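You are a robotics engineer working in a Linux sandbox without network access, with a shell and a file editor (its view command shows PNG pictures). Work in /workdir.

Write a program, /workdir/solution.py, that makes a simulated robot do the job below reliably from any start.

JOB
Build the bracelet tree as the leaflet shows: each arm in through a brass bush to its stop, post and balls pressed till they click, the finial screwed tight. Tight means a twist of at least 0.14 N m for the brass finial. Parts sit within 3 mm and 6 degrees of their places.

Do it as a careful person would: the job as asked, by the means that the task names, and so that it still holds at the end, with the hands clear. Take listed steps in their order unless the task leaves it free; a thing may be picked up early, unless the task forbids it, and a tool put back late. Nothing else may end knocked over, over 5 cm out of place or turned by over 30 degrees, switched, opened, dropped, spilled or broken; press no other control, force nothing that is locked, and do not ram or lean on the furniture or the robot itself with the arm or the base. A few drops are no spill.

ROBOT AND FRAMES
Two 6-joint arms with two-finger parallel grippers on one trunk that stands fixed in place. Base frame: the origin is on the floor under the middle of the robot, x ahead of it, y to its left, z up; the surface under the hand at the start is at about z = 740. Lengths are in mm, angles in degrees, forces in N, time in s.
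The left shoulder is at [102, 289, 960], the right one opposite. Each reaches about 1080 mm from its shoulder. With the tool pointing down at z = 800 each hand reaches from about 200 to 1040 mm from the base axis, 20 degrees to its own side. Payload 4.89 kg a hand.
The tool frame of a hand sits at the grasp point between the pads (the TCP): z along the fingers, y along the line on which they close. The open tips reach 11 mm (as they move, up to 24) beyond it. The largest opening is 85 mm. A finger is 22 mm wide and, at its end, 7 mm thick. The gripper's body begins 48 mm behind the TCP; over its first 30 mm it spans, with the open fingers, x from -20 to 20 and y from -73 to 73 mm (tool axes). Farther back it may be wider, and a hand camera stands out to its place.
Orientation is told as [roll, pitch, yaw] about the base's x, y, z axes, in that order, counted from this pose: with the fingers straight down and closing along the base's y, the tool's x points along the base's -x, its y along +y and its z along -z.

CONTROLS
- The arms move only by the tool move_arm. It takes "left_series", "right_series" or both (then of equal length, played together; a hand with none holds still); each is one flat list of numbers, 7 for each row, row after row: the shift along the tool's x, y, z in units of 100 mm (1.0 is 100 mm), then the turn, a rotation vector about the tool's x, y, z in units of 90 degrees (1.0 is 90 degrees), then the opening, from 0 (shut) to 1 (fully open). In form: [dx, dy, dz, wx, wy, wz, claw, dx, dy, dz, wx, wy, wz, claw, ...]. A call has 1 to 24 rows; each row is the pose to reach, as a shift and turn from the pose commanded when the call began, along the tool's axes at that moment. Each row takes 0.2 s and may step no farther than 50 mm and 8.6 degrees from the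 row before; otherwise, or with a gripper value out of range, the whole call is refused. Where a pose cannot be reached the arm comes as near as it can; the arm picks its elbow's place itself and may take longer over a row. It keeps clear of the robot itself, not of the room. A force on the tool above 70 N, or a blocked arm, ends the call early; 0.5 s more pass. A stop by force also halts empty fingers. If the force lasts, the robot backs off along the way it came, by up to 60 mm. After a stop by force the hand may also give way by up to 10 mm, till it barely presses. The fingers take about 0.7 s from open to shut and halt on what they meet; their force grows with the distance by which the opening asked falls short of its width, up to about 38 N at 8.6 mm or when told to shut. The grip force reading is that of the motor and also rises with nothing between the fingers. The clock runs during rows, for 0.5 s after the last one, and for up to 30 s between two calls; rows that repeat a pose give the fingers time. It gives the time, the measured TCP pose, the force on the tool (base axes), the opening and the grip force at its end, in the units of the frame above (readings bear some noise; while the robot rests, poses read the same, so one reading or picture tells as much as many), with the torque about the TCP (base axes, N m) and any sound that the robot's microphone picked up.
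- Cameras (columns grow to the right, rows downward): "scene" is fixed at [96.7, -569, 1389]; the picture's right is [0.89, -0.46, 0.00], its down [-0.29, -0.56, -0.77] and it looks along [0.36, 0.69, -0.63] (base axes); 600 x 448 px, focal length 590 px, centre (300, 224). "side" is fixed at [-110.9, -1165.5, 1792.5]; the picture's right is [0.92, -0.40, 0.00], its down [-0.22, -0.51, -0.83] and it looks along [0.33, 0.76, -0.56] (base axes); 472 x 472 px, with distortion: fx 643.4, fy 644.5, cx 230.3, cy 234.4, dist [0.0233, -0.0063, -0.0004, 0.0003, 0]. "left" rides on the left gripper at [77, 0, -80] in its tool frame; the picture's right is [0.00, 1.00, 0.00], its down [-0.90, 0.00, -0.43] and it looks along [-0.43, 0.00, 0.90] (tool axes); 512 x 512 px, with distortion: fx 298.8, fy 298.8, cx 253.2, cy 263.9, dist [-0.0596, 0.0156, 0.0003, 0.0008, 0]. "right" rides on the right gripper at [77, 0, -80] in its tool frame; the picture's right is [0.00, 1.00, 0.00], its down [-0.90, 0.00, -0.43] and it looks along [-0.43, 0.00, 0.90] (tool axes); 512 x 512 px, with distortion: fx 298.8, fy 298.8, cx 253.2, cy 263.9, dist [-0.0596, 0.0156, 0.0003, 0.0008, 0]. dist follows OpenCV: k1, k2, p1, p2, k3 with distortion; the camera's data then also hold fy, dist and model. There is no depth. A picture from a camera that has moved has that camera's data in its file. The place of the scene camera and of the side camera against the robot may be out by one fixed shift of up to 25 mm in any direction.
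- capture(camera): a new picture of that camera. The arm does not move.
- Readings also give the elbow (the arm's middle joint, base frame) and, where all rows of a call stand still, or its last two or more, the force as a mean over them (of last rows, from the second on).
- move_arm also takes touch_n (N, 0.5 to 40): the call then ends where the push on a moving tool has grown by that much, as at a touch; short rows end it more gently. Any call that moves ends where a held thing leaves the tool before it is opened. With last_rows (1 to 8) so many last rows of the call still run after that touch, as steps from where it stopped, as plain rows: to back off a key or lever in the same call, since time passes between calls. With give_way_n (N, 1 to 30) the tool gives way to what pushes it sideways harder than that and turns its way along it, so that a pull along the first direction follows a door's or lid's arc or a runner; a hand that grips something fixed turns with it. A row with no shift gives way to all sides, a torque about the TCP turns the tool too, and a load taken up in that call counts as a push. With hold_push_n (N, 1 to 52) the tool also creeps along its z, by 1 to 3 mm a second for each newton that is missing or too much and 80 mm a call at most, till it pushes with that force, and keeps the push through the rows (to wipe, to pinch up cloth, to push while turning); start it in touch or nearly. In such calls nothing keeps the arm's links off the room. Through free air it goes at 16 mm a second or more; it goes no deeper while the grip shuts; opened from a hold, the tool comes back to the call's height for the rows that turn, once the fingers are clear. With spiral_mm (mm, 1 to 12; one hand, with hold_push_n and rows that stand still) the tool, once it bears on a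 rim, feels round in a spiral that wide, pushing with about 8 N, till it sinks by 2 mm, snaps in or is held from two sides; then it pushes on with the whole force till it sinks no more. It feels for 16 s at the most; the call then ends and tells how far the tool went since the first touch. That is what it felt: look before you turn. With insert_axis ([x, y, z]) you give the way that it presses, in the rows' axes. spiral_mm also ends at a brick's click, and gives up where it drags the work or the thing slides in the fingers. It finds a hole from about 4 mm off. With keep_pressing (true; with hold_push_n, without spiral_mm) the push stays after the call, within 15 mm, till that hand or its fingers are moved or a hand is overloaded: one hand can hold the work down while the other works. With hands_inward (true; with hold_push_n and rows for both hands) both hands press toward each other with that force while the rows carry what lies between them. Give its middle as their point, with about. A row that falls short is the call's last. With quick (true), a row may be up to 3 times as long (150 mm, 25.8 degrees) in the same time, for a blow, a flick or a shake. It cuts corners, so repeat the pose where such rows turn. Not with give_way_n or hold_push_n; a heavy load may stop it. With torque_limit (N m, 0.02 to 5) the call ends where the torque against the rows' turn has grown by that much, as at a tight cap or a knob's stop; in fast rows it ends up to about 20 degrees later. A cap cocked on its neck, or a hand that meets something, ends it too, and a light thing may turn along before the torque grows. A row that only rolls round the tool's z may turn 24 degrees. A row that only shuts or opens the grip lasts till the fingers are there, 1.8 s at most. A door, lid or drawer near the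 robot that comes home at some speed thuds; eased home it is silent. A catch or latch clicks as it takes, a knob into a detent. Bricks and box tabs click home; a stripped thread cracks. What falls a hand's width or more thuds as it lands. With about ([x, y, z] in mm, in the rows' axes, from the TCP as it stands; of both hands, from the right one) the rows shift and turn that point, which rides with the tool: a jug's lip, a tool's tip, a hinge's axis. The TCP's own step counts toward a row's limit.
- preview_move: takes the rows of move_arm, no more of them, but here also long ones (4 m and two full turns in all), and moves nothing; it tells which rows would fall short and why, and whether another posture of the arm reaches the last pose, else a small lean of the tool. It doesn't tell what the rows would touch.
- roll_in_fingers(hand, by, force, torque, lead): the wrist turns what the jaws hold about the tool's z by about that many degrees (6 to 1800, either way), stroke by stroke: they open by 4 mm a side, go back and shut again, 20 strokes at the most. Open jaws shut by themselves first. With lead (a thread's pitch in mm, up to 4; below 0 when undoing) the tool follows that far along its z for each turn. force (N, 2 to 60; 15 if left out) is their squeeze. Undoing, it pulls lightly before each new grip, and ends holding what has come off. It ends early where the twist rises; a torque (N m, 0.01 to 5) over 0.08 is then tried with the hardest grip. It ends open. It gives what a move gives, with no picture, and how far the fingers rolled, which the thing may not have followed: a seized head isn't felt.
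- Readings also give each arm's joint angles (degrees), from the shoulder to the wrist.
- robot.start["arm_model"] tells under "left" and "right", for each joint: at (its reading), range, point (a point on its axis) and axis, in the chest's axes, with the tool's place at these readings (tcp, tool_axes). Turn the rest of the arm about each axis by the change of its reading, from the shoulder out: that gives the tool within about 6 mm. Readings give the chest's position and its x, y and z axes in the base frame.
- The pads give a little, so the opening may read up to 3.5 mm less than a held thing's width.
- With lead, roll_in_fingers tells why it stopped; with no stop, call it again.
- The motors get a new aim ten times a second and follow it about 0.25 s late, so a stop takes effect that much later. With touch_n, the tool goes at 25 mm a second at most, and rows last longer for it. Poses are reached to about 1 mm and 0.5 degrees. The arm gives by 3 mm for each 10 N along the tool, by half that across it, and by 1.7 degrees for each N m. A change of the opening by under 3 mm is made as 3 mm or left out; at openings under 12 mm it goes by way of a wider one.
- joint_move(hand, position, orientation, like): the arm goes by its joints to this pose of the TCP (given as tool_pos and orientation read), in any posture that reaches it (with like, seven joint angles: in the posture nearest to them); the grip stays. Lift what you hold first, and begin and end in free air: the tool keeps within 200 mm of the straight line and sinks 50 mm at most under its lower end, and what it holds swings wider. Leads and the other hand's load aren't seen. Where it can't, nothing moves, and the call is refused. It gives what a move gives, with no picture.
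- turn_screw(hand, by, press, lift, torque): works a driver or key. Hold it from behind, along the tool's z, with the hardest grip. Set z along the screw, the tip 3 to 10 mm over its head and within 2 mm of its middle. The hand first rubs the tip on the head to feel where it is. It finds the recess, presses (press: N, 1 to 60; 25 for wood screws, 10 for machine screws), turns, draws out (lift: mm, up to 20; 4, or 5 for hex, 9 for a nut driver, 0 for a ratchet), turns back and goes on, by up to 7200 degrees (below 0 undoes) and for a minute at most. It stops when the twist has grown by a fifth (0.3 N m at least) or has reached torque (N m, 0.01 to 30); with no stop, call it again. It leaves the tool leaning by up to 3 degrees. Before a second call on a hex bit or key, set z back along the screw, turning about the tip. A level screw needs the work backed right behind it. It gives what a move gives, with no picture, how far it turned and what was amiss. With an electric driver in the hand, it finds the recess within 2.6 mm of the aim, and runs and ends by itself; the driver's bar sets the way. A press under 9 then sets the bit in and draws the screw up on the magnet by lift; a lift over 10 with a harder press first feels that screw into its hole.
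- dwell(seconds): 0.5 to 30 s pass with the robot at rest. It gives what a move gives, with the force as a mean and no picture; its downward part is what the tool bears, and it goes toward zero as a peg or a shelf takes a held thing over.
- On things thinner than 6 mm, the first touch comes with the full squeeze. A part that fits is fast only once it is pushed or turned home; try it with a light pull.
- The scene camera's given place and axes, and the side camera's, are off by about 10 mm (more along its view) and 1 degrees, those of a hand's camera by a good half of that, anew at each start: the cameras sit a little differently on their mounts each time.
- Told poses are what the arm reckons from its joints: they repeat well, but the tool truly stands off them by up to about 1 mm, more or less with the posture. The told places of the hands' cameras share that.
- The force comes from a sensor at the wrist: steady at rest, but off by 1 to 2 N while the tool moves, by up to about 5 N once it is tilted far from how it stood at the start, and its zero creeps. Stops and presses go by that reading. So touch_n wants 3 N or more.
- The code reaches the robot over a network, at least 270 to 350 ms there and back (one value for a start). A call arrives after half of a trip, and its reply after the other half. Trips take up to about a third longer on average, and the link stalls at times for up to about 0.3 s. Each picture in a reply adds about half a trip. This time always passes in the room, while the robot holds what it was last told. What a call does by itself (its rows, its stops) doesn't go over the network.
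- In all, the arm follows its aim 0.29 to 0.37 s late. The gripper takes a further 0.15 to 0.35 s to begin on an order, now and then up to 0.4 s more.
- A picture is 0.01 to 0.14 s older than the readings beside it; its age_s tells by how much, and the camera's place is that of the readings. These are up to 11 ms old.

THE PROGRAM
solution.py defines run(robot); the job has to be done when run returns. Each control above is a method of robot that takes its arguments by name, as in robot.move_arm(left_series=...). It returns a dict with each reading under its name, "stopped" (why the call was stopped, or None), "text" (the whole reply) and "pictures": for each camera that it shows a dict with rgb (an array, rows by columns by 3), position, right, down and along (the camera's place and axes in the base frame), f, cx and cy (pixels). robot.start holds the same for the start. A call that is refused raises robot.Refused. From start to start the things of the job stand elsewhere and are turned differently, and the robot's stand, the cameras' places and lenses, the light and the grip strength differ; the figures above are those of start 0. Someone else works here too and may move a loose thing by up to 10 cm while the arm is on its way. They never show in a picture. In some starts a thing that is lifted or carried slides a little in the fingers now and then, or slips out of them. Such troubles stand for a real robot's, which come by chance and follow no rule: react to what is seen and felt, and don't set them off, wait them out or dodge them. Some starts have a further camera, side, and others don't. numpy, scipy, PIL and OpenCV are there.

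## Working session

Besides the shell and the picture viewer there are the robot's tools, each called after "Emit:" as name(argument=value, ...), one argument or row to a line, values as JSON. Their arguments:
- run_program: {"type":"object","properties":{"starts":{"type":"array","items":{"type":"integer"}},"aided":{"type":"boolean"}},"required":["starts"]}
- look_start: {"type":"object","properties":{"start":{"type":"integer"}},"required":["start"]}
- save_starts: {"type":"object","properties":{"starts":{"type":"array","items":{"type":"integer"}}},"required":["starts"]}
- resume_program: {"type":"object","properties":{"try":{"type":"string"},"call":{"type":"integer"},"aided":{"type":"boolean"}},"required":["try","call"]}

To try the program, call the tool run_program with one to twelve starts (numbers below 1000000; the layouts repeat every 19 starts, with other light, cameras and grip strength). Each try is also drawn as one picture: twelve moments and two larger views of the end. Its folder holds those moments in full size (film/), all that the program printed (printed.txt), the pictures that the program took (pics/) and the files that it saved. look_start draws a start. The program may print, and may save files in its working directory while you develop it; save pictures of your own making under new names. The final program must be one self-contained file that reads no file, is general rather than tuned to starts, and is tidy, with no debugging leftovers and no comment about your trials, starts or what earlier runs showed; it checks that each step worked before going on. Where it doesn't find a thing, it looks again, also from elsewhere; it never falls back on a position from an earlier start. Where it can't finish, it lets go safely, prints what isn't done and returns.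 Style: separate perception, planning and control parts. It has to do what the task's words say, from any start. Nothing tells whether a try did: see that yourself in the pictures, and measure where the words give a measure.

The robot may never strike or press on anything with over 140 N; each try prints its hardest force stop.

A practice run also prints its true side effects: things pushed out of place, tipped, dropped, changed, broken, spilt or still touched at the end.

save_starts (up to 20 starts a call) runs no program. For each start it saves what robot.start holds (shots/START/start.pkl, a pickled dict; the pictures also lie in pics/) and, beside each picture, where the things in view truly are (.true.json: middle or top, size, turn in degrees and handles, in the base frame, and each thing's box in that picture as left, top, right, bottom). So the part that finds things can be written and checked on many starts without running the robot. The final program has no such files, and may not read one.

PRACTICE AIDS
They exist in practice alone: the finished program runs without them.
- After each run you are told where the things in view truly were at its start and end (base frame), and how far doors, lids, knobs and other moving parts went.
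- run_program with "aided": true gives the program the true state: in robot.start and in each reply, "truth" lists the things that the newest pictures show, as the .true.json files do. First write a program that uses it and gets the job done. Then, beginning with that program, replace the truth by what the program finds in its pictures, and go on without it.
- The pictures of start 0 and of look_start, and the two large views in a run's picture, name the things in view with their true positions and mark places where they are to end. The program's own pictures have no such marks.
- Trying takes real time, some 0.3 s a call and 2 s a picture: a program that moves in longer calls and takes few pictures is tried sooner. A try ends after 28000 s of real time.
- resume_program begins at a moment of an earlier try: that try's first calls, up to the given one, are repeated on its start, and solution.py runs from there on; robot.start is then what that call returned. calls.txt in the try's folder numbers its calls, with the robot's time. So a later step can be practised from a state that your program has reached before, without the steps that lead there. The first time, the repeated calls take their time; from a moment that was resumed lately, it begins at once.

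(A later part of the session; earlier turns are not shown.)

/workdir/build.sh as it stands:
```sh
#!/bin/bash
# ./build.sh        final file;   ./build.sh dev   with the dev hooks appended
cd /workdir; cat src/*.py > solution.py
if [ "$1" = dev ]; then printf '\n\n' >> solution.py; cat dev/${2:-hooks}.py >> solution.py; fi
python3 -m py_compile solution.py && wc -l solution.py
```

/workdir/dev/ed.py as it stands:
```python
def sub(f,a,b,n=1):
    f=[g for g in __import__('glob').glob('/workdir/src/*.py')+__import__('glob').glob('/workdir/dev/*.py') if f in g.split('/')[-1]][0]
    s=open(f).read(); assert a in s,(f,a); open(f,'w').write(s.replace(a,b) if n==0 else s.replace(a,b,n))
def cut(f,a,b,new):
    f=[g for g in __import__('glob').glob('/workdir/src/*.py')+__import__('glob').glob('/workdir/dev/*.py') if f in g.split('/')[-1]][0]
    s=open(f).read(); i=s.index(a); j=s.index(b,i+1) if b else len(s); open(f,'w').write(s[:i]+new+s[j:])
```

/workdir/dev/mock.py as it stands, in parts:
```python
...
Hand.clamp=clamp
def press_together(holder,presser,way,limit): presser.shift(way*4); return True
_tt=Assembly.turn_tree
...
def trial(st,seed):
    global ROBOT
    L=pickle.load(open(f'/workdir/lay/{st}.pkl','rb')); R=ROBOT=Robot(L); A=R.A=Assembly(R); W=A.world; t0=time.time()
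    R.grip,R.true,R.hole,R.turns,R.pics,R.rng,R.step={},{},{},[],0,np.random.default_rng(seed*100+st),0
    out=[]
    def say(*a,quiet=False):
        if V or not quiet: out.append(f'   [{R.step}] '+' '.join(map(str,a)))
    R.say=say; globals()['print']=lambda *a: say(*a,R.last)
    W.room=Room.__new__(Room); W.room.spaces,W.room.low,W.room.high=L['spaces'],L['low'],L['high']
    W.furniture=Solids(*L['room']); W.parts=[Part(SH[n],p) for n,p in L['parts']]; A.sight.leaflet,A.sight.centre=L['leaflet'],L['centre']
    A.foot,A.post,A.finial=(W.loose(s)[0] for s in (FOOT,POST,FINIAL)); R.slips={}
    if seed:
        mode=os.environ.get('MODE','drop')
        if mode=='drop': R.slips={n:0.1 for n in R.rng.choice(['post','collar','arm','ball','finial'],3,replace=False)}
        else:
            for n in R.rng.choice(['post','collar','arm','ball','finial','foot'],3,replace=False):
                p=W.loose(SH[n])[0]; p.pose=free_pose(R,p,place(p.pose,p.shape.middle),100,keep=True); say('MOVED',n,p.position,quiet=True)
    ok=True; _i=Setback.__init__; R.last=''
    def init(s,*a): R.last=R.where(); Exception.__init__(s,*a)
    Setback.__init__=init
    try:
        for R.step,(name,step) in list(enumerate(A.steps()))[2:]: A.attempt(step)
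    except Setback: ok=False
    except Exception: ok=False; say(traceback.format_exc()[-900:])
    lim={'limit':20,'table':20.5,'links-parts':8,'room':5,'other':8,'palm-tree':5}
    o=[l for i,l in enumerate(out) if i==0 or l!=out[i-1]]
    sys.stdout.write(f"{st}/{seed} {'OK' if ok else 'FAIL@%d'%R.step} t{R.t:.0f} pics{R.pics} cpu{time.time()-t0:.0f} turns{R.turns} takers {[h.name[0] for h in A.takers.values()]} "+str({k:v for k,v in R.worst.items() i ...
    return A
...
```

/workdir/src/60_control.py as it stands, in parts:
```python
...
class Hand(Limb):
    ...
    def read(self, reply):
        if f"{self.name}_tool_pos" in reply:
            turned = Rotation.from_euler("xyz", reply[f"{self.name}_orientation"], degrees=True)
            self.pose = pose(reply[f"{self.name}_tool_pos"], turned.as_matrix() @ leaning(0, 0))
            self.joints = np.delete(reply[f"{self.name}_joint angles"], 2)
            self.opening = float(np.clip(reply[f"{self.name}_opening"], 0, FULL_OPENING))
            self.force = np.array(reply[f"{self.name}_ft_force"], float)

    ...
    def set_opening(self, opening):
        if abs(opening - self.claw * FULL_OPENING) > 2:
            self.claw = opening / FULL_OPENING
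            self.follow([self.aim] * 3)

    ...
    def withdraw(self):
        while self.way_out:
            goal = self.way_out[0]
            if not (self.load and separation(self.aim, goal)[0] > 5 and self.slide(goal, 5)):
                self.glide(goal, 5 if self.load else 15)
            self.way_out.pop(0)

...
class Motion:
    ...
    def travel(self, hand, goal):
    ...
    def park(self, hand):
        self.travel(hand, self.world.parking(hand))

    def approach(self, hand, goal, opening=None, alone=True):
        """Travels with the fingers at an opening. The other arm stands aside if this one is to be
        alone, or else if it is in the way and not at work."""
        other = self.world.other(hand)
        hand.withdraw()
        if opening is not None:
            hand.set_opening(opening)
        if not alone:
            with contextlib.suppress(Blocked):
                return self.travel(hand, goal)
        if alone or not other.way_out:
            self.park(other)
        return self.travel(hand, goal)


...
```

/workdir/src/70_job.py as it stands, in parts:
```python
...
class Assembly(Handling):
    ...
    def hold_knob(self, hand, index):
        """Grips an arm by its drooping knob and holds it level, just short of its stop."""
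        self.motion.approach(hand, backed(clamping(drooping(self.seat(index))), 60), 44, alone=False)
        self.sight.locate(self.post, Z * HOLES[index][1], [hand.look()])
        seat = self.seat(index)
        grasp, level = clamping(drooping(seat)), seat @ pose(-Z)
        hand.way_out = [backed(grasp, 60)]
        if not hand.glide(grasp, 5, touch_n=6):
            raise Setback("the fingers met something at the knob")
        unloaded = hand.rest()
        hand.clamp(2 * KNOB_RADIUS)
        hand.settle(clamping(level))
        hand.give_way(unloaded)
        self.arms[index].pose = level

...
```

View /workdir/v/a.png

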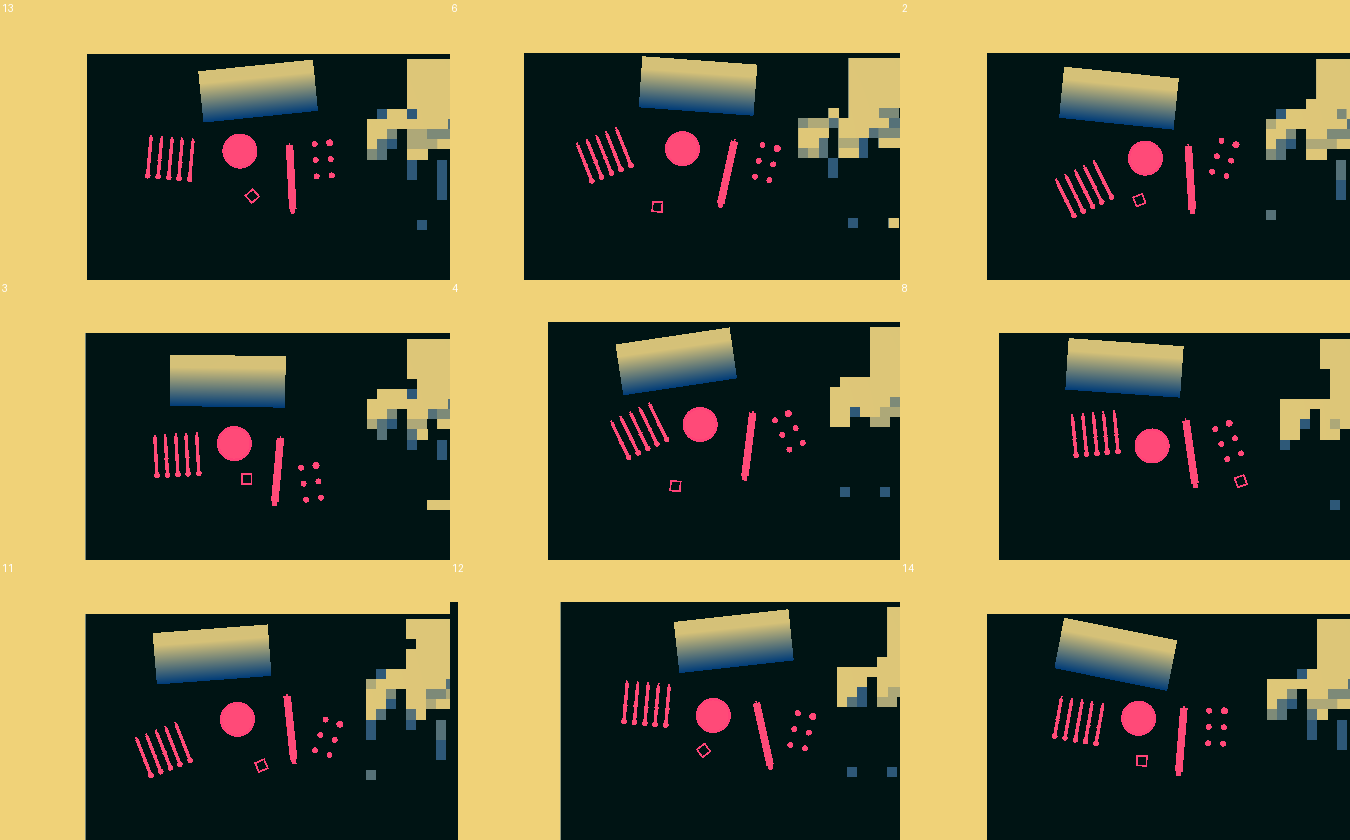

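```bash
cd /workdir; export OMP_NUM_THREADS=1 OPENBLAS_NUM_THREADS=1; cat > /tmp/e.py <<'EOF'
exec(open('/workdir/dev/ed.py').read())
cut('60_','    def approach(self','def press_together','''    def approach(self, hand, goal, opening=None):
        """Travels with the fingers at an opening. The other arm stands aside unless it is at work."""
        other = self.world.other(hand)
        hand.withdraw()
        if not other.way_out:
            self.park(other)
        if opening is not None:
            hand.set_opening(opening)
        self.travel(hand, goal)


''')
sub('70_',', alone=False','',0)
EOF
python3 /tmp/e.py; (python3 dev/mock.py "[1,13]" > /tmp/m0.txt 2>&1 & python3 dev/mock.py "[3,7]" "[1]" > /tmp/m1.txt 2>&1; wait); cat /tmp/m0.txt /tmp/m1.txt
```

```text
1/0 OK t1753 pics72 cpu50 turns[92, -90, -85, -85, 90] takers ['l', 'l'] {'links-parts': (5, 9, 'take/pick')}
13/0 OK t1554 pics71 cpu66 turns[-66, -66, -90, 90] takers ['l', 'r'] {'links-parts': (6, 7, 'fit_arm/insert_arm')}
3/1 OK t1658 pics82 cpu59 turns[69, -90, 90] takers ['l', 'r'] {'links-parts': (6, 7, 'fit_arm/insert_arm')}
   [9] DROP ball [559.6 -40.9 752. ] tilt 0
   [9] setback: the ball slipped out of the right hand fit_ball/set_ball
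   [9] examine: views 6 facing -0.62 hole [ 0.  0. -1.]
7/1 OK t1524 pics74 cpu46 turns[-36, -90, 90] takers ['l', 'r'] {'links-parts': (6, 7, 'fit_arm/insert_arm')}
   [6] DROP arm [503.1 256.3 751.5] tilt 0
   [6] setback: the arm slipped out of the left hand insert_arm/line_up
```

```bash
cd /workdir; export OMP_NUM_THREADS=1 OPENBLAS_NUM_THREADS=1; sed -i "s/'links-parts':8/'links-parts':5/; s/R.slips={n:0.1 for/R.slips={n:0.25 for/; s/'finial'\],3,replace=False)}/'finial'],5,replace=False)}/" dev/mock.py; ./build.sh dev; (nohup nice python3 dev/mock.py "range(19)" "[1,2]" > /tmp/m0.txt 2>&1; MODE=move nohup nice python3 dev/mock.py "range(19)" "[3,4]" > /tmp/m1.txt 2>&1) > /dev/null 2>&1 &
sleep 1; ls resume.txt stop.txt
```

```text
2763 solution.pyls: cannot access 'resume.txt': No such file or directory
ls: cannot access 'stop.txt': No such file or directory
```

Emit:
run_program(
  starts=[24,34,20,19],
  aided=true,
)

```text
start 24: the program ran to its end; ended at 2699 s after 1342 calls; force stops 0; side effects: none; picture: runs/026_start24/film.png
truly, at the start (base frame, mm): weighted tree foot middle [337.0, 194.0, 755.0], turned 85.0 degrees; square collar middle [502.0, -150.0, 748.0], turned -98.0 degrees; cross arm middle [408.0, 537.0, 765.0], turned -109.0 degrees; cross arm middle [394.0, 498.0, 765.0], turned -109.0 degrees; cross arm middle [380.0, 458.0, 765.0], turned -109.0 degrees; cross arm middle [367.0, 419.0, 765.0], turned -109.0 degrees; cross arm middle [353.0, 378.0, 765.0], turned -109.0 degrees; tree post middle [445.0, 2.0, 755.0], turned -111.0 degrees; end ball middle [284.0, -170.0, 758.0], turned -102.0 degrees; end ball middle [272.0, -229.0, 758.0], turned -102.0 degrees; end ball middle [348.0, -183.0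, 758.0], turned -102.0 degrees; end ball middle [336.0, -242.0, 758.0], turned -102.0 degrees; end ball middle [411.0, -196.0, 758.0], turned -102.0 degrees; brass finial middle [399.0, -255.0, 765.0], turned -102.0 degrees; leaflet middle [725.0, 71.0, 873.0], turned -93.0 degrees; arm rest board middle [387.0, 456.0, 752.0], turned -109.0 degrees
truly, at the end (base frame, mm): weighted tree foot middle [336.0, 195.0, 755.0], turned -93.0 degrees; square collar middle [336.0, 195.0, 778.0], turned -93.0 degrees; cross arm middle [342.0, 195.0, 999.0], turned 87.0 degrees; cross arm middle [342.0, 195.0, 919.0], turned 87.0 degrees; cross arm middle [342.0, 195.0, 839.0], turned 87.0 degrees; cross arm middle [336.0, 201.0, 959.0], turned 177.0 degrees; cross arm middle [336.0, 201.0, 879.0], turned 177.0 degrees; tree post middle [336.0, 195.0, 893.0], turned 177.0 degrees; end ball middle [331.0, 112.0, 879.0], turned -3.0 degrees; end ball middle [253.0, 200.0, 919.0], turned -93.0 degrees; end ball middle [331.0, 112.0, 959.0], turned -3.0 degrees; end ball middle [253.0, 200.0, 999.0], turned -93.0 degrees; end ball middle [253.0, 199.0, 839.0], turned -93.0 degrees; brass finial middle [336.0, 195.0, 1042.0], turned -124.0 degrees; orange plug middle [444.0, -546.0, 747.0], turned -90.0 degrees; arm rest board middle [388.0, 459.0, 752.0], turned -109.0 degrees
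[541] setback: the left hand shut on 18 mm instead of 14
[568] setback: the left hand shut on 18 mm instead of 14
[597] setback: the left hand shut on 18 mm instead of 14
[625] setback: the left hand shut on 18 mm instead of 14
[653] setback: the left hand shut on 18 mm instead of 14
[679] setback: the left hand shut on 18 mm instead of 14
[1314] setback: arms had slid back from their stops
calls 1342 sim 2698.4 real 3722 cpu 107

start 34: the program ran to its end; ended at 2626 s after 1367 calls; force stops 0; side effects: none; picture: runs/026_start34/film.png
truly, at the start (base frame, mm): weighted tree foot middle [320.0, 30.0, 755.0], turned 18.0 degrees; square collar middle [549.0, -23.0, 748.0], turned -106.0 degrees; cross arm middle [365.0, 370.0, 765.0], turned -122.0 degrees; cross arm middle [343.0, 335.0, 765.0], turned -122.0 degrees; cross arm middle [320.0, 299.0, 765.0], turned -122.0 degrees; cross arm middle [299.0, 265.0, 765.0], turned -122.0 degrees; cross arm middle [276.0, 228.0, 765.0], turned -122.0 degrees; tree post middle [350.0, -118.0, 755.0], turned -94.0 degrees; end ball middle [254.0, -216.0, 758.0], turned -102.0 degrees; end ball middle [242.0, -275.0, 758.0], turned -102.0 degrees; end ball middle [317.0, -229.0, 758.0], turned -102.0 degrees; end ball middle [305.0, -288.0, 758.0], turned -102.0 degrees; end ball middle [381.0, -243.0, 758.0], turned -102.0 degrees; brass finial middle [369.0, -301.0, 765.0], turned -102.0 degrees; leaflet middle [730.0, -58.0, 873.0], turned -79.0 degrees; salt lamp middle [574.0, -511.0, 835.0], turned -90.0 degrees
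truly, at the end (base frame, mm): weighted tree foot middle [321.0, 32.0, 755.0], turned 176.0 degrees; square collar middle [322.0, 33.0, 778.0], turned 177.0 degrees; cross arm middle [327.0, 32.0, 839.0], turned 86.0 degrees; cross arm middle [327.0, 32.0, 919.0], turned 86.0 degrees; cross arm middle [322.0, 38.0, 879.0], turned 176.0 degrees; cross arm middle [322.0, 38.0, 959.0], turned 176.0 degrees; cross arm middle [327.0, 32.0, 999.0], turned 86.0 degrees; tree post middle [321.0, 32.0, 893.0], turned 176.0 degrees; end ball middle [316.0, -50.0, 879.0], turned -4.0 degrees; end ball middle [238.0, 38.0, 919.0], turned -94.0 degrees; end ball middle [316.0, -50.0, 959.0], turned -4.0 degrees; end ball middle [239.0, 38.0, 999.0], turned -94.0 degrees; end ball middle [238.0, 38.0, 839.0], turned -94.0 degrees; brass finial middle [321.0, 32.0, 1042.0], turned -77.0 degrees; blue lead middle [311.0, -540.0, 743.0]; blue plug middle [444.0, -598.0, 747.0], turned -90.0 degrees
[179] setback: the collar slipped out of the left hand
[212] setback: the collar's place is out of reach
[212] setback: the collar's place is out of reach
[565] setback: the left hand shut on 18 mm instead of 14
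[579] setback: the left hand fell short
[604] setback: the left hand shut on 18 mm instead of 14
[839] setback: the ball met the pin off its hole
[1339] setback: arms had slid back from their stops
calls 1367 sim 2625.9 real 3612 cpu 90

start 20: the program ran to its end; ended at 2862 s after 1446 calls; force stops 0; side effects: none; picture: runs/026_start20/film.png
truly, at the start (base frame, mm): weighted tree foot middle [636.0, 400.0, 755.0], turned 84.0 degrees; square collar middle [457.0, 380.0, 748.0], turned 179.0 degrees; cross arm middle [511.0, 714.0, 765.0], turned -64.0 degrees; cross arm middle [529.0, 676.0, 765.0], turned -64.0 degrees; cross arm middle [547.0, 638.0, 765.0], turned -64.0 degrees; cross arm middle [565.0, 601.0, 765.0], turned -64.0 degrees; cross arm middle [584.0, 562.0, 765.0], turned -64.0 degrees; tree post middle [650.0, 189.0, 755.0], turned -76.0 degrees; end ball middle [438.0, 31.0, 758.0], turned -92.0 degrees; end ball middle [436.0, -29.0, 758.0], turned -92.0 degrees; end ball middle [503.0, 29.0, 758.0], turned -92.0 degrees; end ball middle [501.0, -31.0, 758.0], turned -92.0 degrees; end ball middle [568.0, 26.0, 758.0], turned -92.0 degrees; brass finial middle [566.0, -34.0, 765.0], turned -92.0 degrees; knob board middle [502.0, -1.0, 747.0], turned -92.0 degrees; arm rest board middle [553.0, 641.0, 752.0], turned -64.0 degrees
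truly, at the end (base frame, mm): weighted tree foot middle [640.0, 400.0, 755.0], turned 5.0 degrees; square collar middle [640.0, 400.0, 778.0], turned -87.0 degrees; cross arm middle [646.0, 400.0, 959.0], turned 94.0 degrees; cross arm middle [646.0, 400.0, 879.0], turned 94.0 degrees; cross arm middle [641.0, 393.0, 999.0], turned 4.0 degrees; cross arm middle [641.0, 394.0, 919.0], turned 4.0 degrees; cross arm middle [641.0, 394.0, 839.0], turned 4.0 degrees; tree post middle [640.0, 400.0, 893.0], turned 94.0 degrees; end ball middle [635.0, 483.0, 839.0], turned -176.0 degrees; end ball middle [634.0, 482.0, 999.0], turned -176.0 degrees; end ball middle [558.0, 394.0, 959.0], turned -86.0 degrees; end ball middle [634.0, 482.0, 919.0], turned -176.0 degrees; end ball middle [558.0, 394.0, 879.0], turned -86.0 degrees; brass finial middle [640.0, 400.0, 1042.0], turned -52.0 degrees
[288] setback: the right hand fell short
[305] setback: no free way for the right hand
calls 1446 sim 2861.5 real 4082 cpu 137

start 19: the program ran to its end; ended at 3147 s after 1660 calls; force stops 0; side effects: none; picture: runs/026_start19/film.png
truly, at the start (base frame, mm): weighted tree foot middle [568.0, 107.0, 755.0], turned 10.0 degrees; square collar middle [387.0, 165.0, 748.0], turned -68.0 degrees; cross arm middle [381.0, 460.0, 765.0], turned -94.0 degrees; cross arm middle [378.0, 418.0, 765.0], turned -94.0 degrees; cross arm middle [375.0, 377.0, 765.0], turned -94.0 degrees; cross arm middle [372.0, 336.0, 765.0], turned -94.0 degrees; cross arm middle [369.0, 293.0, 765.0], turned -94.0 degrees; tree post middle [355.0, -37.0, 755.0], turned -93.0 degrees; end ball middle [259.0, -121.0, 758.0], turned -99.0 degrees; end ball middle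 [249.0, -180.0, 758.0], turned -99.0 degrees; end ball middle [323.0, -131.0, 758.0], turned -99.0 degrees; end ball middle [313.0, -191.0, 758.0], turned -99.0 degrees; end ball middle [387.0, -142.0, 758.0], turned -99.0 degrees; brass finial middle [377.0, -201.0, 765.0], turned -99.0 degrees; leaflet middle [767.0, 174.0, 873.0], turned -90.0 degrees; arm rest board middle [381.0, 377.0, 752.0], turned -94.0 degrees
truly, at the end (base frame, mm): weighted tree foot middle [567.0, 105.0, 755.0], turned -26.0 degrees; square collar middle [568.0, 106.0, 778.0], turned -116.0 degrees; cross arm middle [562.0, 108.0, 959.0], turned -116.0 degrees; cross arm middle [562.0, 108.0, 879.0], turned -116.0 degrees; cross arm middle [570.0, 111.0, 999.0], turned 154.0 degrees; cross arm middle [571.0, 111.0, 919.0], turned 154.0 degrees; cross arm middle [570.0, 111.0, 839.0], turned 154.0 degrees; tree post middle [567.0, 105.0, 893.0], turned -116.0 degrees; end ball middle [642.0, 70.0, 959.0], turned 64.0 degrees; end ball middle [532.0, 31.0, 919.0], turned -26.0 degrees; end ball middle [642.0, 69.0, 879.0], turned 64.0 degrees; end ball middle [532.0, 31.0, 839.0], turned -26.0 degrees; end ball middle [532.0, 31.0, 999.0], turned -26.0 degrees; brass finial middle [567.0, 105.0, 1042.0], turned -65.0 degrees; orange plug middle [444.0, -546.0, 747.0], turned -90.0 degrees; blue plug middle [444.0, -498.0, 747.0], turned -90.0 degrees
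[175] setback: the collar slipped out of the left hand
[649] setback: the ball slipped out of the right hand
[1023] setback: the ball slipped out of the right hand
[1071] setback: the ball slipped out of the right hand
[1400] setback: the ball isn't where it is looked for
calls 1660 sim 3146.8 real 4201 cpu 128
```

View /workdir/runs/026_start19/film.png

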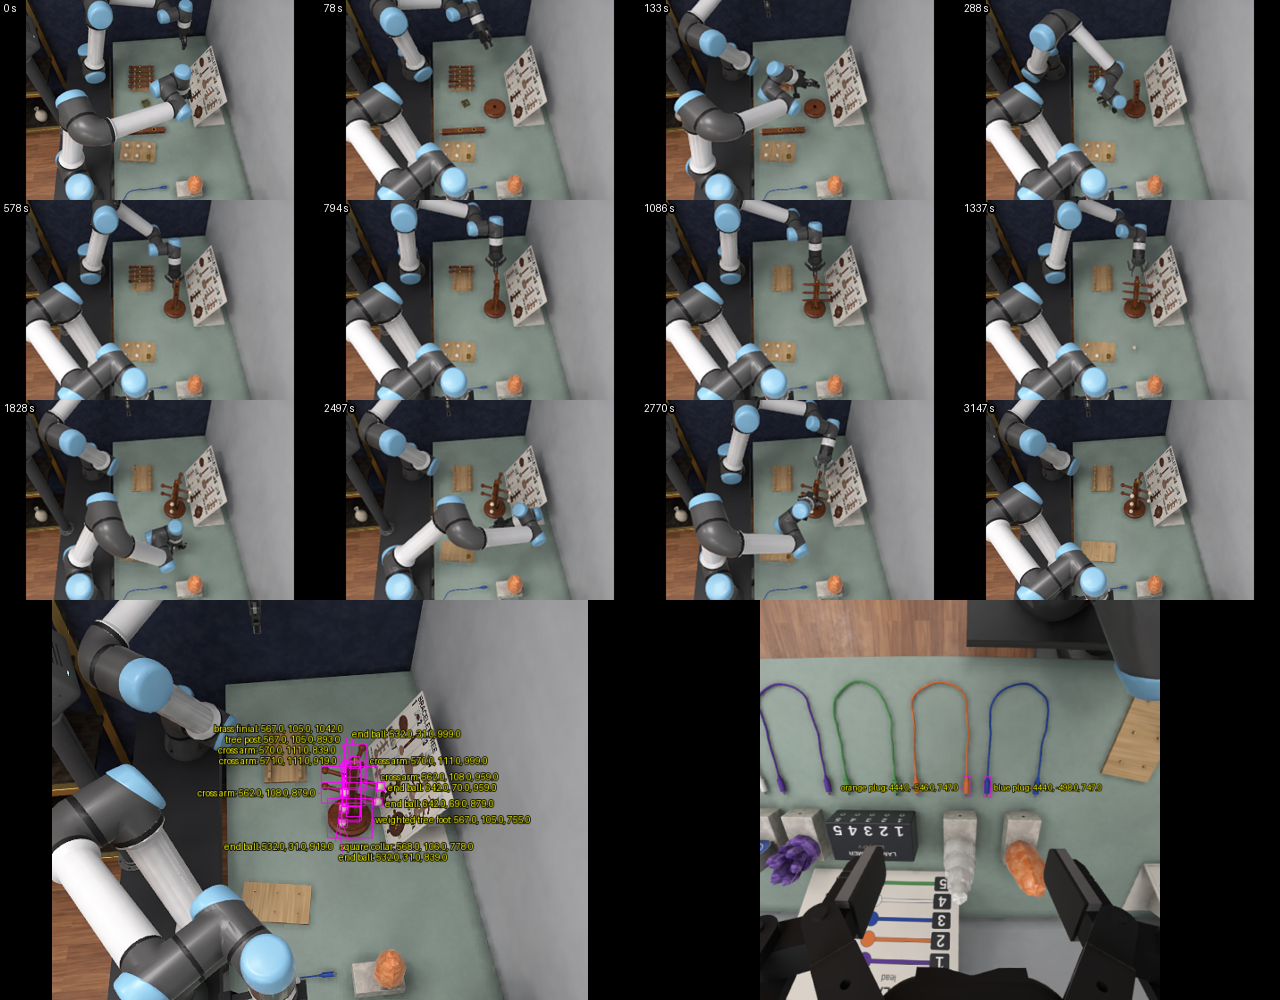

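```bash
cd /workdir; grep -c OK /tmp/m0.txt /tmp/m1.txt; cat /tmp/m0.txt /tmp/m1.txt | grep -v "DROP\|slipped\|laid\|examine" | grep -v "OK.*{}$" | cut -c1-220; grep -h examine /tmp/m0.txt | awk '{print $4,$6}' | tr '\n' ';'
```

```text
/tmp/m0.txt:23
/tmp/m1.txt:18
3/1 FAIL@2 t58 pics4 cpu4 turns[] takers ['l'] {}
   [2] setback: the post can't be grasped where it lies set_post/take
4/1 OK t2015 pics115 cpu92 turns[-124, -90, 90] takers ['l', 'r'] {'limit': (16, 7, 'insert_arm/line_up')}
5/1 FAIL@2 t55 pics4 cpu2 turns[] takers ['l'] {}
   [2] setback: the post can't be grasped where it lies set_post/take
6/1 FAIL@13 t5493 pics483 cpu277 turns[110, -90, 90] takers ['l', 'r'] {}
   [13] setback: the ball isn't where it is looked for set_ball/take
   [13] setback: the ball isn't where it is looked for set_ball/take
   [13] setback: the ball isn't where it is looked for set_ball/take
   [13] setback: the ball isn't where it is looked for set_ball/take
   [13] setback: the ball isn't where it is looked for set_ball/take
   [13] setback: the ball isn't where it is looked for set_ball/take
   [13] setback: the ball isn't where it is looked for set_ball/take
   [2] setback: no free way for the right hand set_post/take
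8/1 FAIL@13 t1428 pics65 cpu60 turns[-17, -90, 96] takers ['l', 'r'] {}
   [13] setback: the ball can't be grasped where it lies set_ball/take
11/1 FAIL@13 t6097 pics479 cpu303 turns[-125, -90, 90] takers ['l', 'r'] {}
   [13] setback: the ball isn't where it is looked for set_ball/take
   [13] setback: the ball isn't where it is looked for set_ball/take
   [13] setback: the ball isn't where it is looked for set_ball/take
   [13] setback: the ball isn't where it is looked for set_ball/take
   [13] setback: the ball isn't where it is looked for set_ball/take
   [13] setback: the ball isn't where it is looked for set_ball/take
   [13] setback: the ball isn't where it is looked for set_ball/take
12/1 FAIL@13 t5990 pics472 cpu294 turns[-116, -90, 90] takers ['l', 'r'] {}
   [13] setback: the ball isn't where it is looked for set_ball/take
   [13] setback: the ball isn't where it is looked for set_ball/take
   [13] setback: the ball isn't where it is looked for set_ball/take
   [13] setback: the ball isn't where it is looked for set_ball/take
   [13] setback: the ball isn't where it is looked for set_ball/take
   [13] setback: the ball isn't where it is looked for set_ball/take
   [13] setback: the ball isn't where it is looked for set_ball/take
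13/1 FAIL@13 t1518 pics70 cpu56 turns[-66, -66, -90, 90] takers ['l', 'r'] {}
   [13] setback: the ball can't be grasped where it lies set_ball/take
14/1 OK t2088 pics109 cpu89 turns[-56, -90, 90] takers ['l', 'r'] {'room': (2, 13, 'take/pick')}
15/1 FAIL@2 t60 pics4 cpu3 turns[] takers ['l'] {}
   [2] setback: the post can't be grasped where it lies set_post/take
16/1 OK t1927 pics105 cpu67 turns[-17, -90, 90] takers ['l', 'r'] {'links-parts': (4, 13, 'take/put_down'), 'palm-tree': (4, 13, 'take/put_down')}
1/2 FAIL@2 t69 pics4 cpu3 turns[] takers ['l'] {}
   [2] setback: the post can't be grasped where it lies set_post/take
2/2 FAIL@15 t1726 pics84 cpu69 turns[-126, -90, 90] takers ['l', 'r'] {}
   [15] setback: the finial can't be grasped where it lies set_finial/take
3/2 FAIL@13 t5475 pics477 cpu400 turns[69, -90, 90] takers ['l', 'r'] {}
   [13] setback: the ball isn't where it is looked for set_ball/take
   [13] setback: the ball isn't where it is looked for set_ball/take
   [13] setback: the ball isn't where it is looked for set_ball/take
   [13] setback: the ball isn't where it is looked for set_ball/take
   [13] setback: the ball isn't where it is looked for set_ball/take
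   [13] setback: the ball isn't where it is looked for set_ball/take
   [13] setback: the ball isn't where it is looked for set_ball/take
4/2 FAIL@8 t929 pics39 cpu34 turns[-124, -90] takers ['l'] {'links-parts': (3, 3, 'take/pick')}
   [8] setback: the arm can't be grasped where it lies insert_arm/take
6/2 FAIL@15 t3471 pics227 cpu183 turns[-70, -90, 90] takers ['l', 'r'] {}
   [15] setback: the finial isn't where it is looked for set_finial/take
   [15] setback: the finial isn't where it is looked for set_finial/take
   [15] setback: the finial isn't where it is looked for set_finial/take
   [15] setback: the finial isn't where it is looked for set_finial/take
   [15] setback: the finial isn't where it is looked for set_finial/take
   [15] setback: the finial isn't where it is looked for set_finial/take
7/2 FAIL@13 t1365 pics61 cpu42 turns[-36, -90, 90] takers ['l', 'r'] {}
   [13] setback: the ball can't be grasped where it lies set_ball/take
9/2 OK t2033 pics120 cpu77 turns[-81, -81, -90, 90] takers ['l', 'r'] {'room': (2, 3, 'take/put_down')}
11/2 FAIL@13 t6145 pics484 cpu293 turns[-125, -90, 90] takers ['l', 'r'] {}
   [13] setback: the ball isn't where it is looked for set_ball/take
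   [13] setback: the ball isn't where it is looked for set_ball/take
   [13] setback: the ball isn't where it is looked for set_ball/take
   [13] setback: the ball isn't where it is looked for set_ball/take
   [13] setback: the ball isn't where it is looked for set_ball/take
   [13] setback: the ball isn't where it is looked for set_ball/take
   [13] setback: the ball isn't where it is looked for set_ball/take
14/2 OK t2023 pics105 cpu89 turns[-56, -90, 90] takers ['l', 'r'] {'room': (2, 13, 'take/pick')}
15/2 OK t2077 pics113 cpu61 turns[-112, -90, 6, 24] takers ['l', 'r'] {'room': (3, 13, 'take/pick')}
2/3 FAIL@2 t1 pics0 cpu1 turns[] takers [] {}
   [2] setback: the post can't be grasped where it lies set_post/take
3/3 OK t1510 pics70 cpu37 turns[-111, -90, 90] takers ['l', 'r'] {'room': (0, 3, 'take/pick')}
12/3 OK t1591 pics71 cpu55 turns[64, -90, -54, 84] takers ['l', 'r'] {'links-parts': (2, 4, 'take/pick'), 'other': (-4, 2, 'fit_post/set_post'), 'palm-tree': (2, 4, 'take/pick')}
17/3 FAIL@9 t1473 pics63 cpu58 turns[-78, -78, -90, -54] takers ['l', 'r'] {}
   [9] setback: the right hand has no place to look from fit_ball/set_ball
   [9] setback: the right hand has no place to look from fit_ball/set_ball
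   [9] setback: the right hand has no place to look from fit_ball/set_ball
1/4 FAIL@9 t865 pics29 cpu27 turns[-88] takers ['l', 'l'] {}
   [9] setback: the hands can't reach the tree from any side set_ball/face
6 0.71;6 0.68;6 -0.62;6 0.99;6 -0.62;6 0.98;6 0.68;6 -0.62;6 0.87;6 0.78;6 0.68;6 -0.62;6 0.62;5 0.79;6 0.68;6 0.68;6 0.68;6 0.68;6 0.68;6 0.68;6 0.68;6 0.68;6 0.68;6 0.68;6 0.68;6 0.68;6 0.68;6 0.68;6 0.68;6 0.68;6 0.68;6 0.68;6 0.68;6 0.68;6 0.68;6 0.68;6 0.68;6 0.68;6 0.68;6 0.68;6 0.68;6 0.68;6 0.68;6 0.68;6 0.68;6 0.68;6 0.68;6 0.68;6 0.68;6 0.68;6 0.68;6 0.68;6 0.68;6 0.68;6 -0.62;4 0.62;6 0.79;6 0.76;6 -0.62;6 0.99;6 0.76;6 -0.62;6 0.79;5 0.76;5 0.68;5 0.68;5 0.68;5 0.68;5 0.68;5 0.68;5 0.68;5 0.68;5 0.68;5 0.68;5 0.68;5 0.68;5 0.68;5 0.68;5 0.68;5 0.68;5 0.68;5 0.68;5 0.68;5 0.68;5 0.68;5 0.68;5 0.68;5 0.68;5 0.68;5 0.68;5 0.68;5 0.68;5 0.68;5 0.68;5 0.68;5 0.68;5 0.68;5 0.68;5 0.68;5 0.68;5 0.68;5 0.68;5 0.68;5 0.68;5 0.78;5 0.68;5 0.68;5 0.68;5 0.68;5 0.68;5 0.68;5 0.68;5 0.68;5 0.68;5 0.68;5 0.68;5 0.68;5 0.68;5 0.68;5 0.68;5 0.68;5 0.68;5 0.68;5 0.68;5 0.68;5 0.68;5 0.68;5 0.68;5 0.68;5 0.68;5 0.68;5 0.68;5 0.68;5 0.68;5 0.68;5 0.68;5 0.68;5 0.68;5 0.68;5 0.68;5 0.68;5 0.68;5 0.68;5 0.68;5 0.68;5 0.68;5 0.98;6 0.83;6 0.68;5 -0.62;6 0.91;6 0.68;6 -0.62;5 -0.62;6 0.79;6 -0.62;5 0.79;6 0.78;5 -0.62;6 -0.62;6 0.79;4 0.79;6 0.68;6 0.68;6 0.68;6 0.68;6 0.68;6 0.68;6 0.68;6 0.68;6 0.68;6 0.68;6 0.68;6 0.68;6 0.68;6 0.68;6 0.68;6 0.68;6 0.68;6 0.68;6 0.68;6 0.68;6 0.68;6 0.68;6 0.68;6 0.68;6 0.68;6 0.68;6 0.68;6 0.68;6 0.68;6 0.68;6 0.68;6 0.68;6 0.68;6 0.68;6 0.68;6 0.68;6 0.68;6 0.68;6 0.68;6 0.68;6 -0.62;6 -0.62;4 0.91;6 0.62;6 0.76;6 -0.62;6 0.62;6 0.79;6 0.68;6 -0.62;6 0.79;6 0.68;6 -0.62;6 0.95;5 0.76;5 0.68;5 0.68;5 0.68;5 0.68;5 0.68;5 0.68;5 0.68;5 0.68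;5 0.68;5 0.68;5 0.68;5 0.68;5 0.68;5 0.68;5 0.68;5 0.68;5 0.68;5 0.68;5 0.68;5 0.68;5 0.68;5 0.68;5 0.68;5 0.68;5 0.68;5 0.68;5 0.68;5 0.68;5 0.68;5 0.68;5 0.68;5 0.68;5 0.68;5 0.68;5 0.68;5 0.68;5 0.68;5 0.68;5 0.68;5 0.68;6 0.92;5 -0.62;5 -0.62;6 0.89;6 0.68;5 -0.62;6 0.90;6 0.68;6 -0.62;6 0.98;6 0.68;6 -0.62;6 0.91;6 0.76;6 -0.62;6 0.98;6 0.76;6 -0.62;
```

```bash
cd /workdir; grep -B9 -m1 "shut on 18" runs/026_start24/log.txt | cut -c1-200; echo; grep -B6 -A1 "fell short" runs/026_start34/log.txt runs/026_start20/log.txt -h | cut -c1-230; echo;  grep -B12 "no free way" runs/026_start20/log.txt | cut -c1-250
```

```text
[532 1033s]     mv {'left_series': 3} [344.  338.3 879.7] F[-0.6 -0.8 -0.3] o28.8 q[ -34.  -21.  147.  109.   68. -130.]   
[534 1038s]     mv {'left_series': 19} [352.7 425.2 854.4] F[0.2 0.8 2.1] o28.8 q[-11.  12. 124.  95. 110. -22.]   
[535 1038s] FIT 0535_016 arm s0.91 n155 moved [-1.08 -0.26 -1.92] turn [1.07 0.   0.  ] err [ 0.33  0.06 -2.86] yaw -109.0 tilt 90
[536 1040s]     mv {'left_series': 3} [351.7 424.3 823.9] F[0.1 0.6 2.4] o28.8 q[-11.  16. 126. 101. 110. -22.]   
[537 1043s]     mv {'left_series': 10, 'touch_n': 7} [351.9 424.5 778.5] F[0.4 1.  2.4] o28.8 q[-11.  22. 127. 108. 110. -22.]   
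[538 1045s]     mv {'left_series': 2} [351.9 424.5 778.5] F[0.5 1.  2.4] o28.8 q[-11.  22. 127. 108. 110. -22.]   
[539 1046s]     mv {'left_series': 2} [351.9 424.5 778.5] F[0.6 0.6 2. ] o28.8 q[-11.  22. 127. 108. 110. -22.]   
[540 1048s]     mv {'left_series': 3} [351.9 424.3 778.5] F[ 0.7 -0.3  2.1] o18.2 q[-11.  22. 127. 108. 110. -22.]   
[541 1050s]     mv {'left_series': 3} [351.9 424.3 778.5] F[ 0.8 -0.1  2.2] o18.2 q[-11.  22. 127. 108. 110. -22.]   
[541 1050s] setback: the left hand shut on 18 mm instead of 14

[568 1060s]     mv {'left_series': 7} [306.1 307.4 854. ] F[-1.2 -1.8 -0.1] o34.5 q[ 10.  10. 126.  94. 106. -16.]   
[570 1061s]     mv {'right_series': 2} [ 330.3 -559.5 1170.2] F[ 0.4 -0.6 -0.2] o52.5 q[-54. -30. 108.  78.  90. -53.]   
[571 1064s]     mv {'left_series': 3} [306.2 307.4 853.9] F[-1.4 -1.4 -0.4] o85.0 q[ 10.  10. 126.  94. 106. -16.]   
[573 1067s]     mv {'left_series': 8} [ 335.7  294.5 1036.6] F[-0.6 -0.6  0. ] o85.0 q[ -1. -17. 117.  79.  90.  -1.]   
[576 1071s]     mv {'left_series': 11} [ 272.6  219.4 1021.5] F[ 0.3 -0.3  0.7] o85.0 q[ 16. -33. 131.  98.  90.  71.]   
[579 1076s]     mv {'left_series': 16} [ 286.2  329.9 1023.4] F[-0.5 -0.1  0.3] o85.0 q[-12. -42. 133.  90.  90. -32.] stopped in row 14 (left hand): the arm was blocked (forearm on something outside)  
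[579 1076s] setback: the left hand fell short
[581 1079s]     mv {'left_series': 7} [ 334.6  293.6 1036.7] F[-0.6 -0.8  0. ] o85.0 q[ -1. -17. 117.  80.  90.  -1.]   
--
[277 520s]     mv {'right_series': 2} [671.2 324.7 940.8] F[-1.8  0.5  0.6] o85.0 q[  34.   60.   43.  128.   56. -114.]   
[280 530s]     mv {'right_series': 24} [547.9 438.6 960.2] F[-0.7 -0.8 -0.8] o85.0 q[ 57.  62.  45. 153. 108.  -7.]   
[282 533s]     mv {'right_series': 9} [575.9 404.9 893.3] F[-0.5 -1.2 -1.1] o85.0 q[ 57.  66.  47. 158. 117.  25.]   
[285 541s]     mv {'right_series': 24} [ 705.7 -245.8 1148.1] F[ 0.1 -0.4  0.2] o85.0 q[  8.  14.  80. 113. 101. -18.]   
[287 547s]     mv {'right_series': 24} [ 356.4 -568.9 1171. ] F[ 0.5 -0.2  0. ] o85.0 q[-50. -25. 105.  79.  91. -52.]   
[288 549s]     dwell {'seconds': 1.0}   
[288 549s] setback: the right hand fell short
[290 552s]     mv {'right_series': 11} [ 329.8 -559.7 1170.3] F[-0.8  0.  -0.1] o85.0 q[-54. -30. 107.  78.  90. -54.]   

[282 533s]     mv {'right_series': 9} [575.9 404.9 893.3] F[-0.5 -1.2 -1.1] o85.0 q[ 57.  66.  47. 158. 117.  25.]   
[285 541s]     mv {'right_series': 24} [ 705.7 -245.8 1148.1] F[ 0.1 -0.4  0.2] o85.0 q[  8.  14.  80. 113. 101. -18.]   
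[287 547s]     mv {'right_series': 24} [ 356.4 -568.9 1171. ] F[ 0.5 -0.2  0. ] o85.0 q[-50. -25. 105.  79.  91. -52.]   
[288 549s]     dwell {'seconds': 1.0}   
[288 549s] setback: the right hand fell short
[290 552s]     mv {'right_series': 11} [ 329.8 -559.7 1170.3] F[-0.8  0.  -0.1] o85.0 q[-54. -30. 107.  78.  90. -54.]   
[293 566s]     mv {'right_series': 24} [ 640.  -502.2 1231.5] F[-0.6 -1.   0.1] o85.0 q[-18.   1.  84. 106.  97.  -6.]   
[295 572s]     mv {'right_series': 24} [ 738.7  122.1 1098.8] F[ 0.3 -1.8 -0.8] o85.0 q[ 34.  37.  66. 143. 106.  39.]   
[297 577s]     mv {'right_series': 17} [571.6 402.4 881.8] F[-1.  -1.1 -0.9] o85.0 q[ 58.  69.  49. 172. 121.  74.]   
[299 579s]     mv {'right_series': 2} [568.4 404.  882.8] F[ 0.  -1.6 -0.9] o85.0 q[ 58.  69.  49. 171. 121.  74.]   
[302 584s]     mv {'right_series': 17} [556.  431.6 946.9] F[-1.1 -2.3 -1.5] o85.0 q[ 61.  70.  38. 162. 128. -29.]   
[304 587s]     mv {'right_series': 10} [567.1 412.9 884.3] F[-0.9 -2.  -1.2] o85.0 q[ 60.  74.  37. 158. 132. -75.]   
[305 587s] setback: no free way for the right hand
```

```bash
cd /workdir; for r in 19 34; do grep -B4 "slipped" runs/026_start$r/log.txt | cut -c1-170; done; echo; grep -A200 -m1 "ball slipped" runs/026_start19/log.txt | grep -m12 "FIT\|setback" | cut -c1-170; echo; awk -F'[][ ]' '$2>1071 && $2<1500' runs/026_start19/log.txt | grep "FIT\|setback\|STEP" | grep -v "post\|arm s" | cut -c1-170
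```

```text
[171 299s]     mv {'left_series': 3} [389.3 160.  763.9] F[ 0.8 -0.5 -0.7] o46.0 q[ 33.  35. 108. 103. 114. 154.]   
[172 301s]     mv {'left_series': 5} [389.3 160.1 779.8] F[ 0.4 -0.2 -2.4] o46.0 q[ 33.  33. 107. 101. 114. 154.]   
[173 303s]     mv {'left_series': 5} [387.8 160.7 839.3] F[ 1.   0.  -3.1] o46.0 q[ 33.  27. 106.  94. 114. 153.]   
[175 305s]     mv {'left_series': 24} [443.3 118.7 936.5] F[-0.1  0.1 -2.1] o4.0 q[ 33.  16. 102.  99. 112. 147.] stopped in row 5 (left hand): the held thing left the to
[175 305s] setback: the collar slipped out of the left hand
--
[643 1204s]     mv {'right_series': 9} [600.  -66.7 939.4] F[0.2 0.7 0.3] o23.2 q[  6.  20. 114. 151.  48. -67.]   
[646 1207s]     mv {'right_series': 6} [453.3 -14.8 939.9] F[ 0.6  0.2 -0.5] o23.2 q[ 15.  10. 131. 165.  51. -56.]   
[647 1207s] FIT 0647_021 arm s0.98 n61 moved [2.24 2.7  1.14] turn [0.51 0.74 0.  ] err [ 0.41 -0.31  0.01] yaw 170.0 tilt 89
[649 1209s]     mv {'right_series': 4} [545.4 -19.2 889.8] F[-0.2  0.8 -0.1] o0.0 q[ 12.  24. 121. 166.  49. -60.] stopped in row 4 (right hand): the held thing left the 
[649 1209s] setback: the ball slipped out of the right hand
--
[1019 1832s]     mv {'right_series': 3} [ 529.9 -161.2  766.3] F[0.6 0.4 0.8] o23.2 q[ 12.  28. 121. 152.  86. -53.]   
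[1020 1834s]     mv {'right_series': 5} [ 529.7 -161.3  782.3] F[ 0.3  0.2 -0.2] o23.2 q[ 12.  26. 121. 149.  86. -53.]   
[1021 1836s]     mv {'right_series': 5} [ 530.4 -161.2  841.4] F[ 1.1  0.4 -0.1] o23.2 q[ 12.  18. 118. 140.  86. -53.]   
[1023 1841s]     mv {'right_series': 17} [541.8 -97.1 833.2] F[ 1.1 -0.2  0.9] o0.0 q[ 17.  32.  93. 104.  81. -16.] stopped in row 9 (right hand): the held thing left th
[1023 1841s] setback: the ball slipped out of the right hand
--
[1067 1917s]     mv {'right_series': 3} [541.7 -81.  767.1] F[ 0.7  0.4 -0.2] o23.2 q[ 24.  33. 111. 147.  94.  48.]   
[1068 1919s]     mv {'right_series': 5} [541.7 -80.  782.9] F[ 1.3 -0.3  0.3] o23.2 q[ 24.  31. 110. 145.  94.  48.]   
[1069 1921s]     mv {'right_series': 5} [541.2 -80.4 841.8] F[0.6 0.1 0.3] o23.2 q[ 24.  25. 108. 137.  94.  48.]   
[1071 1926s]     mv {'right_series': 14} [ 548.9 -101.9  840.1] F[ 1.8 -0.4  0.7] o0.0 q[16. 42. 76. 80. 82. 17.] stopped in row 11 (right hand): the held thing left the 
[1071 1926s] setback: the ball slipped out of the right hand
[175 291s]     mv {'left_series': 3} [550.8 -17.4 765.1] F[ 2.  -0.5 -2.5] o46.1 q[ 14.  42. 107. 147.  45. -93.]   
[176 293s]     mv {'left_series': 5} [550.5 -17.6 781.5] F[ 1.1 -0.7 -4. ] o46.1 q[ 14.  40. 107. 145.  45. -93.]   
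[177 295s]     mv {'left_series': 5} [553.1 -17.3 839.7] F[ 1.6 -0.2 -3.8] o46.1 q[ 14.  34. 106. 137.  45. -93.]   
[179 301s]     mv {'left_series': 17} [467.9 -47.5 934.3] F[ 0.4 -1.1 -1. ] o22.9 q[ 29.  25.  89. 102.  72.  15.] stopped in row 17 (left hand): the held thing left the 
[179 301s] setback: the collar slipped out of the left hand

[649 1209s] setback: the ball slipped out of the right hand
[693 1278s] FIT 0693_022 ball s0.91 n222 moved [0.48 0.23 0.15] turn [ 0.  0. -0.] err [0.33 0.37 2.5 ] yaw 122.0 tilt 152
[701 1293s] FIT 0701_023 ball s1.00 n37 moved [ 0.82  0.18 -0.25] turn [ 0. -0.  0.] err [ 0.2  -0.49 -0.82] yaw -99.0 tilt 0
[725 1337s] FIT 0725_024 post s0.91 n135 moved [ 0.07 -0.9   0.2 ] turn [-0.    0.07  0.29] err [-0.28 -2.73  0.2 ] yaw 169.0 tilt 0
[742 1367s] FIT 0742_025 arm s0.89 n84 moved [1.71 3.47 0.79] turn [0.03 0.23 0.  ] err [ 0.62  0.44 -0.56] yaw 170.0 tilt 90
[745 1369s] FIT 0745_026 ball s1.00 n24 moved [-0.28 -1.38  0.43] turn [ 0. -0. -0.] err [ 0.57 -0.04 -0.34] yaw -11.0 tilt 90
[778 1425s] FIT 0778_027 ball s1.00 n37 moved [-0.07  0.52 -0.14] turn [ 0. -0.  0.] err [-0.32  0.43 -1.62] yaw -99.0 tilt 0
[794 1455s] FIT 0794_028 post s0.95 n173 moved [0.26 1.83 0.04] turn [ 0.05  0.08 -0.1 ] err [-0.12 -0.83  0.04] yaw 169.0 tilt 0
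[811 1482s] FIT 0811_029 arm s0.97 n74 moved [1.84 1.92 0.74] turn [ 0.39  0.15 -0.  ] err [ 0.49 -0.19  0.51] yaw 170.0 tilt 90
[814 1484s] FIT 0814_030 ball s0.96 n24 moved [ 0.14 -2.23  1.9 ] turn [ 0. -0. -0.] err [0.06 0.22 0.32] yaw -11.0 tilt 91
[849 1546s] FIT 0849_031 post s0.74 n87 moved [ 0.54  0.3  -0.25] turn [ 0.02 -0.02  0.29] err [ 0.56 -0.58 -0.25] yaw 170.0 tilt 0
[865 1580s] FIT 0865_032 ball s1.00 n37 moved [-0.53  1.54 -0.03] turn [ 0. -0.  0.] err [ 0.46 -0.44 -1.19] yaw -100.0 tilt 0

[1105 1983s] FIT 1105_043 ball s0.90 n214 moved [ 1.19  0.06 -1.39] turn [0. 0. 0.] err [-0.55  1.15  1.92] yaw 33.0 tilt 120
[1111 1996s] FIT 1111_044 ball s1.00 n37 moved [-0.39 -0.27 -0.3 ] turn [-0.  0. -0.] err [-0.45  0.33 -0.04] yaw 33.0 tilt 120
[1161 2080s] FIT 1161_045 ball s0.92 n222 moved [-0.13  0.47  0.07] turn [0. 0. 0.] err [0.72 0.14 2.22] yaw 36.0 tilt 152
[1167 2092s] FIT 1167_046 ball s1.00 n37 moved [ 0.74 -0.25 -0.92] turn [ 0.  0. -0.] err [ 1.06 -0.02 -0.61] yaw 36.0 tilt 152
[1218 2181s] FIT 1218_047 ball s0.89 n222 moved [0.45 0.18 0.45] turn [0. 0. 0.] err [ 0.04 -0.79  2.13] yaw 135.0 tilt 152
[1224 2190s] FIT 1224_048 ball s0.97 n37 moved [ 0.19  0.05 -0.61] turn [-0.  0.  0.] err [ 0.52 -0.33 -0.35] yaw 135.0 tilt 152
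[1269 2266s] FIT 1269_049 ball s0.88 n222 moved [0.85 0.48 0.1 ] turn [ 0.  0. -0.] err [-0.64 -0.55  1.92] yaw 59.0 tilt 120
[1275 2276s] FIT 1275_050 ball s1.00 n37 moved [ 0.02  0.18 -0.79] turn [-0.  0.  0.] err [ 0.08  0.03 -0.46] yaw 59.0 tilt 120
[1321 2352s] FIT 1321_051 ball s0.91 n222 moved [0.38 0.25 0.97] turn [ 0.  0. -0.] err [-0.06 -0.29  2.22] yaw 17.0 tilt 152
[1327 2363s] FIT 1327_052 ball s0.89 n37 moved [-0.02 -0.15 -0.77] turn [-0.  0.  0.] err [ 0.41 -0.44 -0.42] yaw 17.0 tilt 152
[1377 2450s] FIT 1377_053 ball s0.94 n222 moved [0.5  0.36 0.21] turn [ 0.  0. -0.] err [ 0.18 -0.49  2.16] yaw 67.0 tilt 152
[1385 2465s] FIT 1385_054 ball s1.00 n37 moved [-0.31 -0.    0.42] turn [-0.  0.  0.] err [-0.23 -0.    0.71] yaw 67.0 tilt 152
[1400 2497s] setback: the ball isn't where it is looked for
[1436 2561s] FIT 1436_055 ball s0.86 n222 moved [0.38 0.11 0.21] turn [ 0.  0. -0.] err [1.3  0.44 2.04] yaw 113.0 tilt 120
[1446 2584s] FIT 1446_056 ball s1.00 n37 moved [ 0.87  0.32 -0.74] turn [-0.  0. -0.] err [ 1.47  0.35 -0.28] yaw 113.0 tilt 120
[1490 2662s] FIT 1490_057 ball s0.86 n185 moved [ 0.5  -0.15 -0.37] turn [0. 0. 0.] err [-0.44  0.13 -0.5 ] yaw 9.0 tilt 0
```

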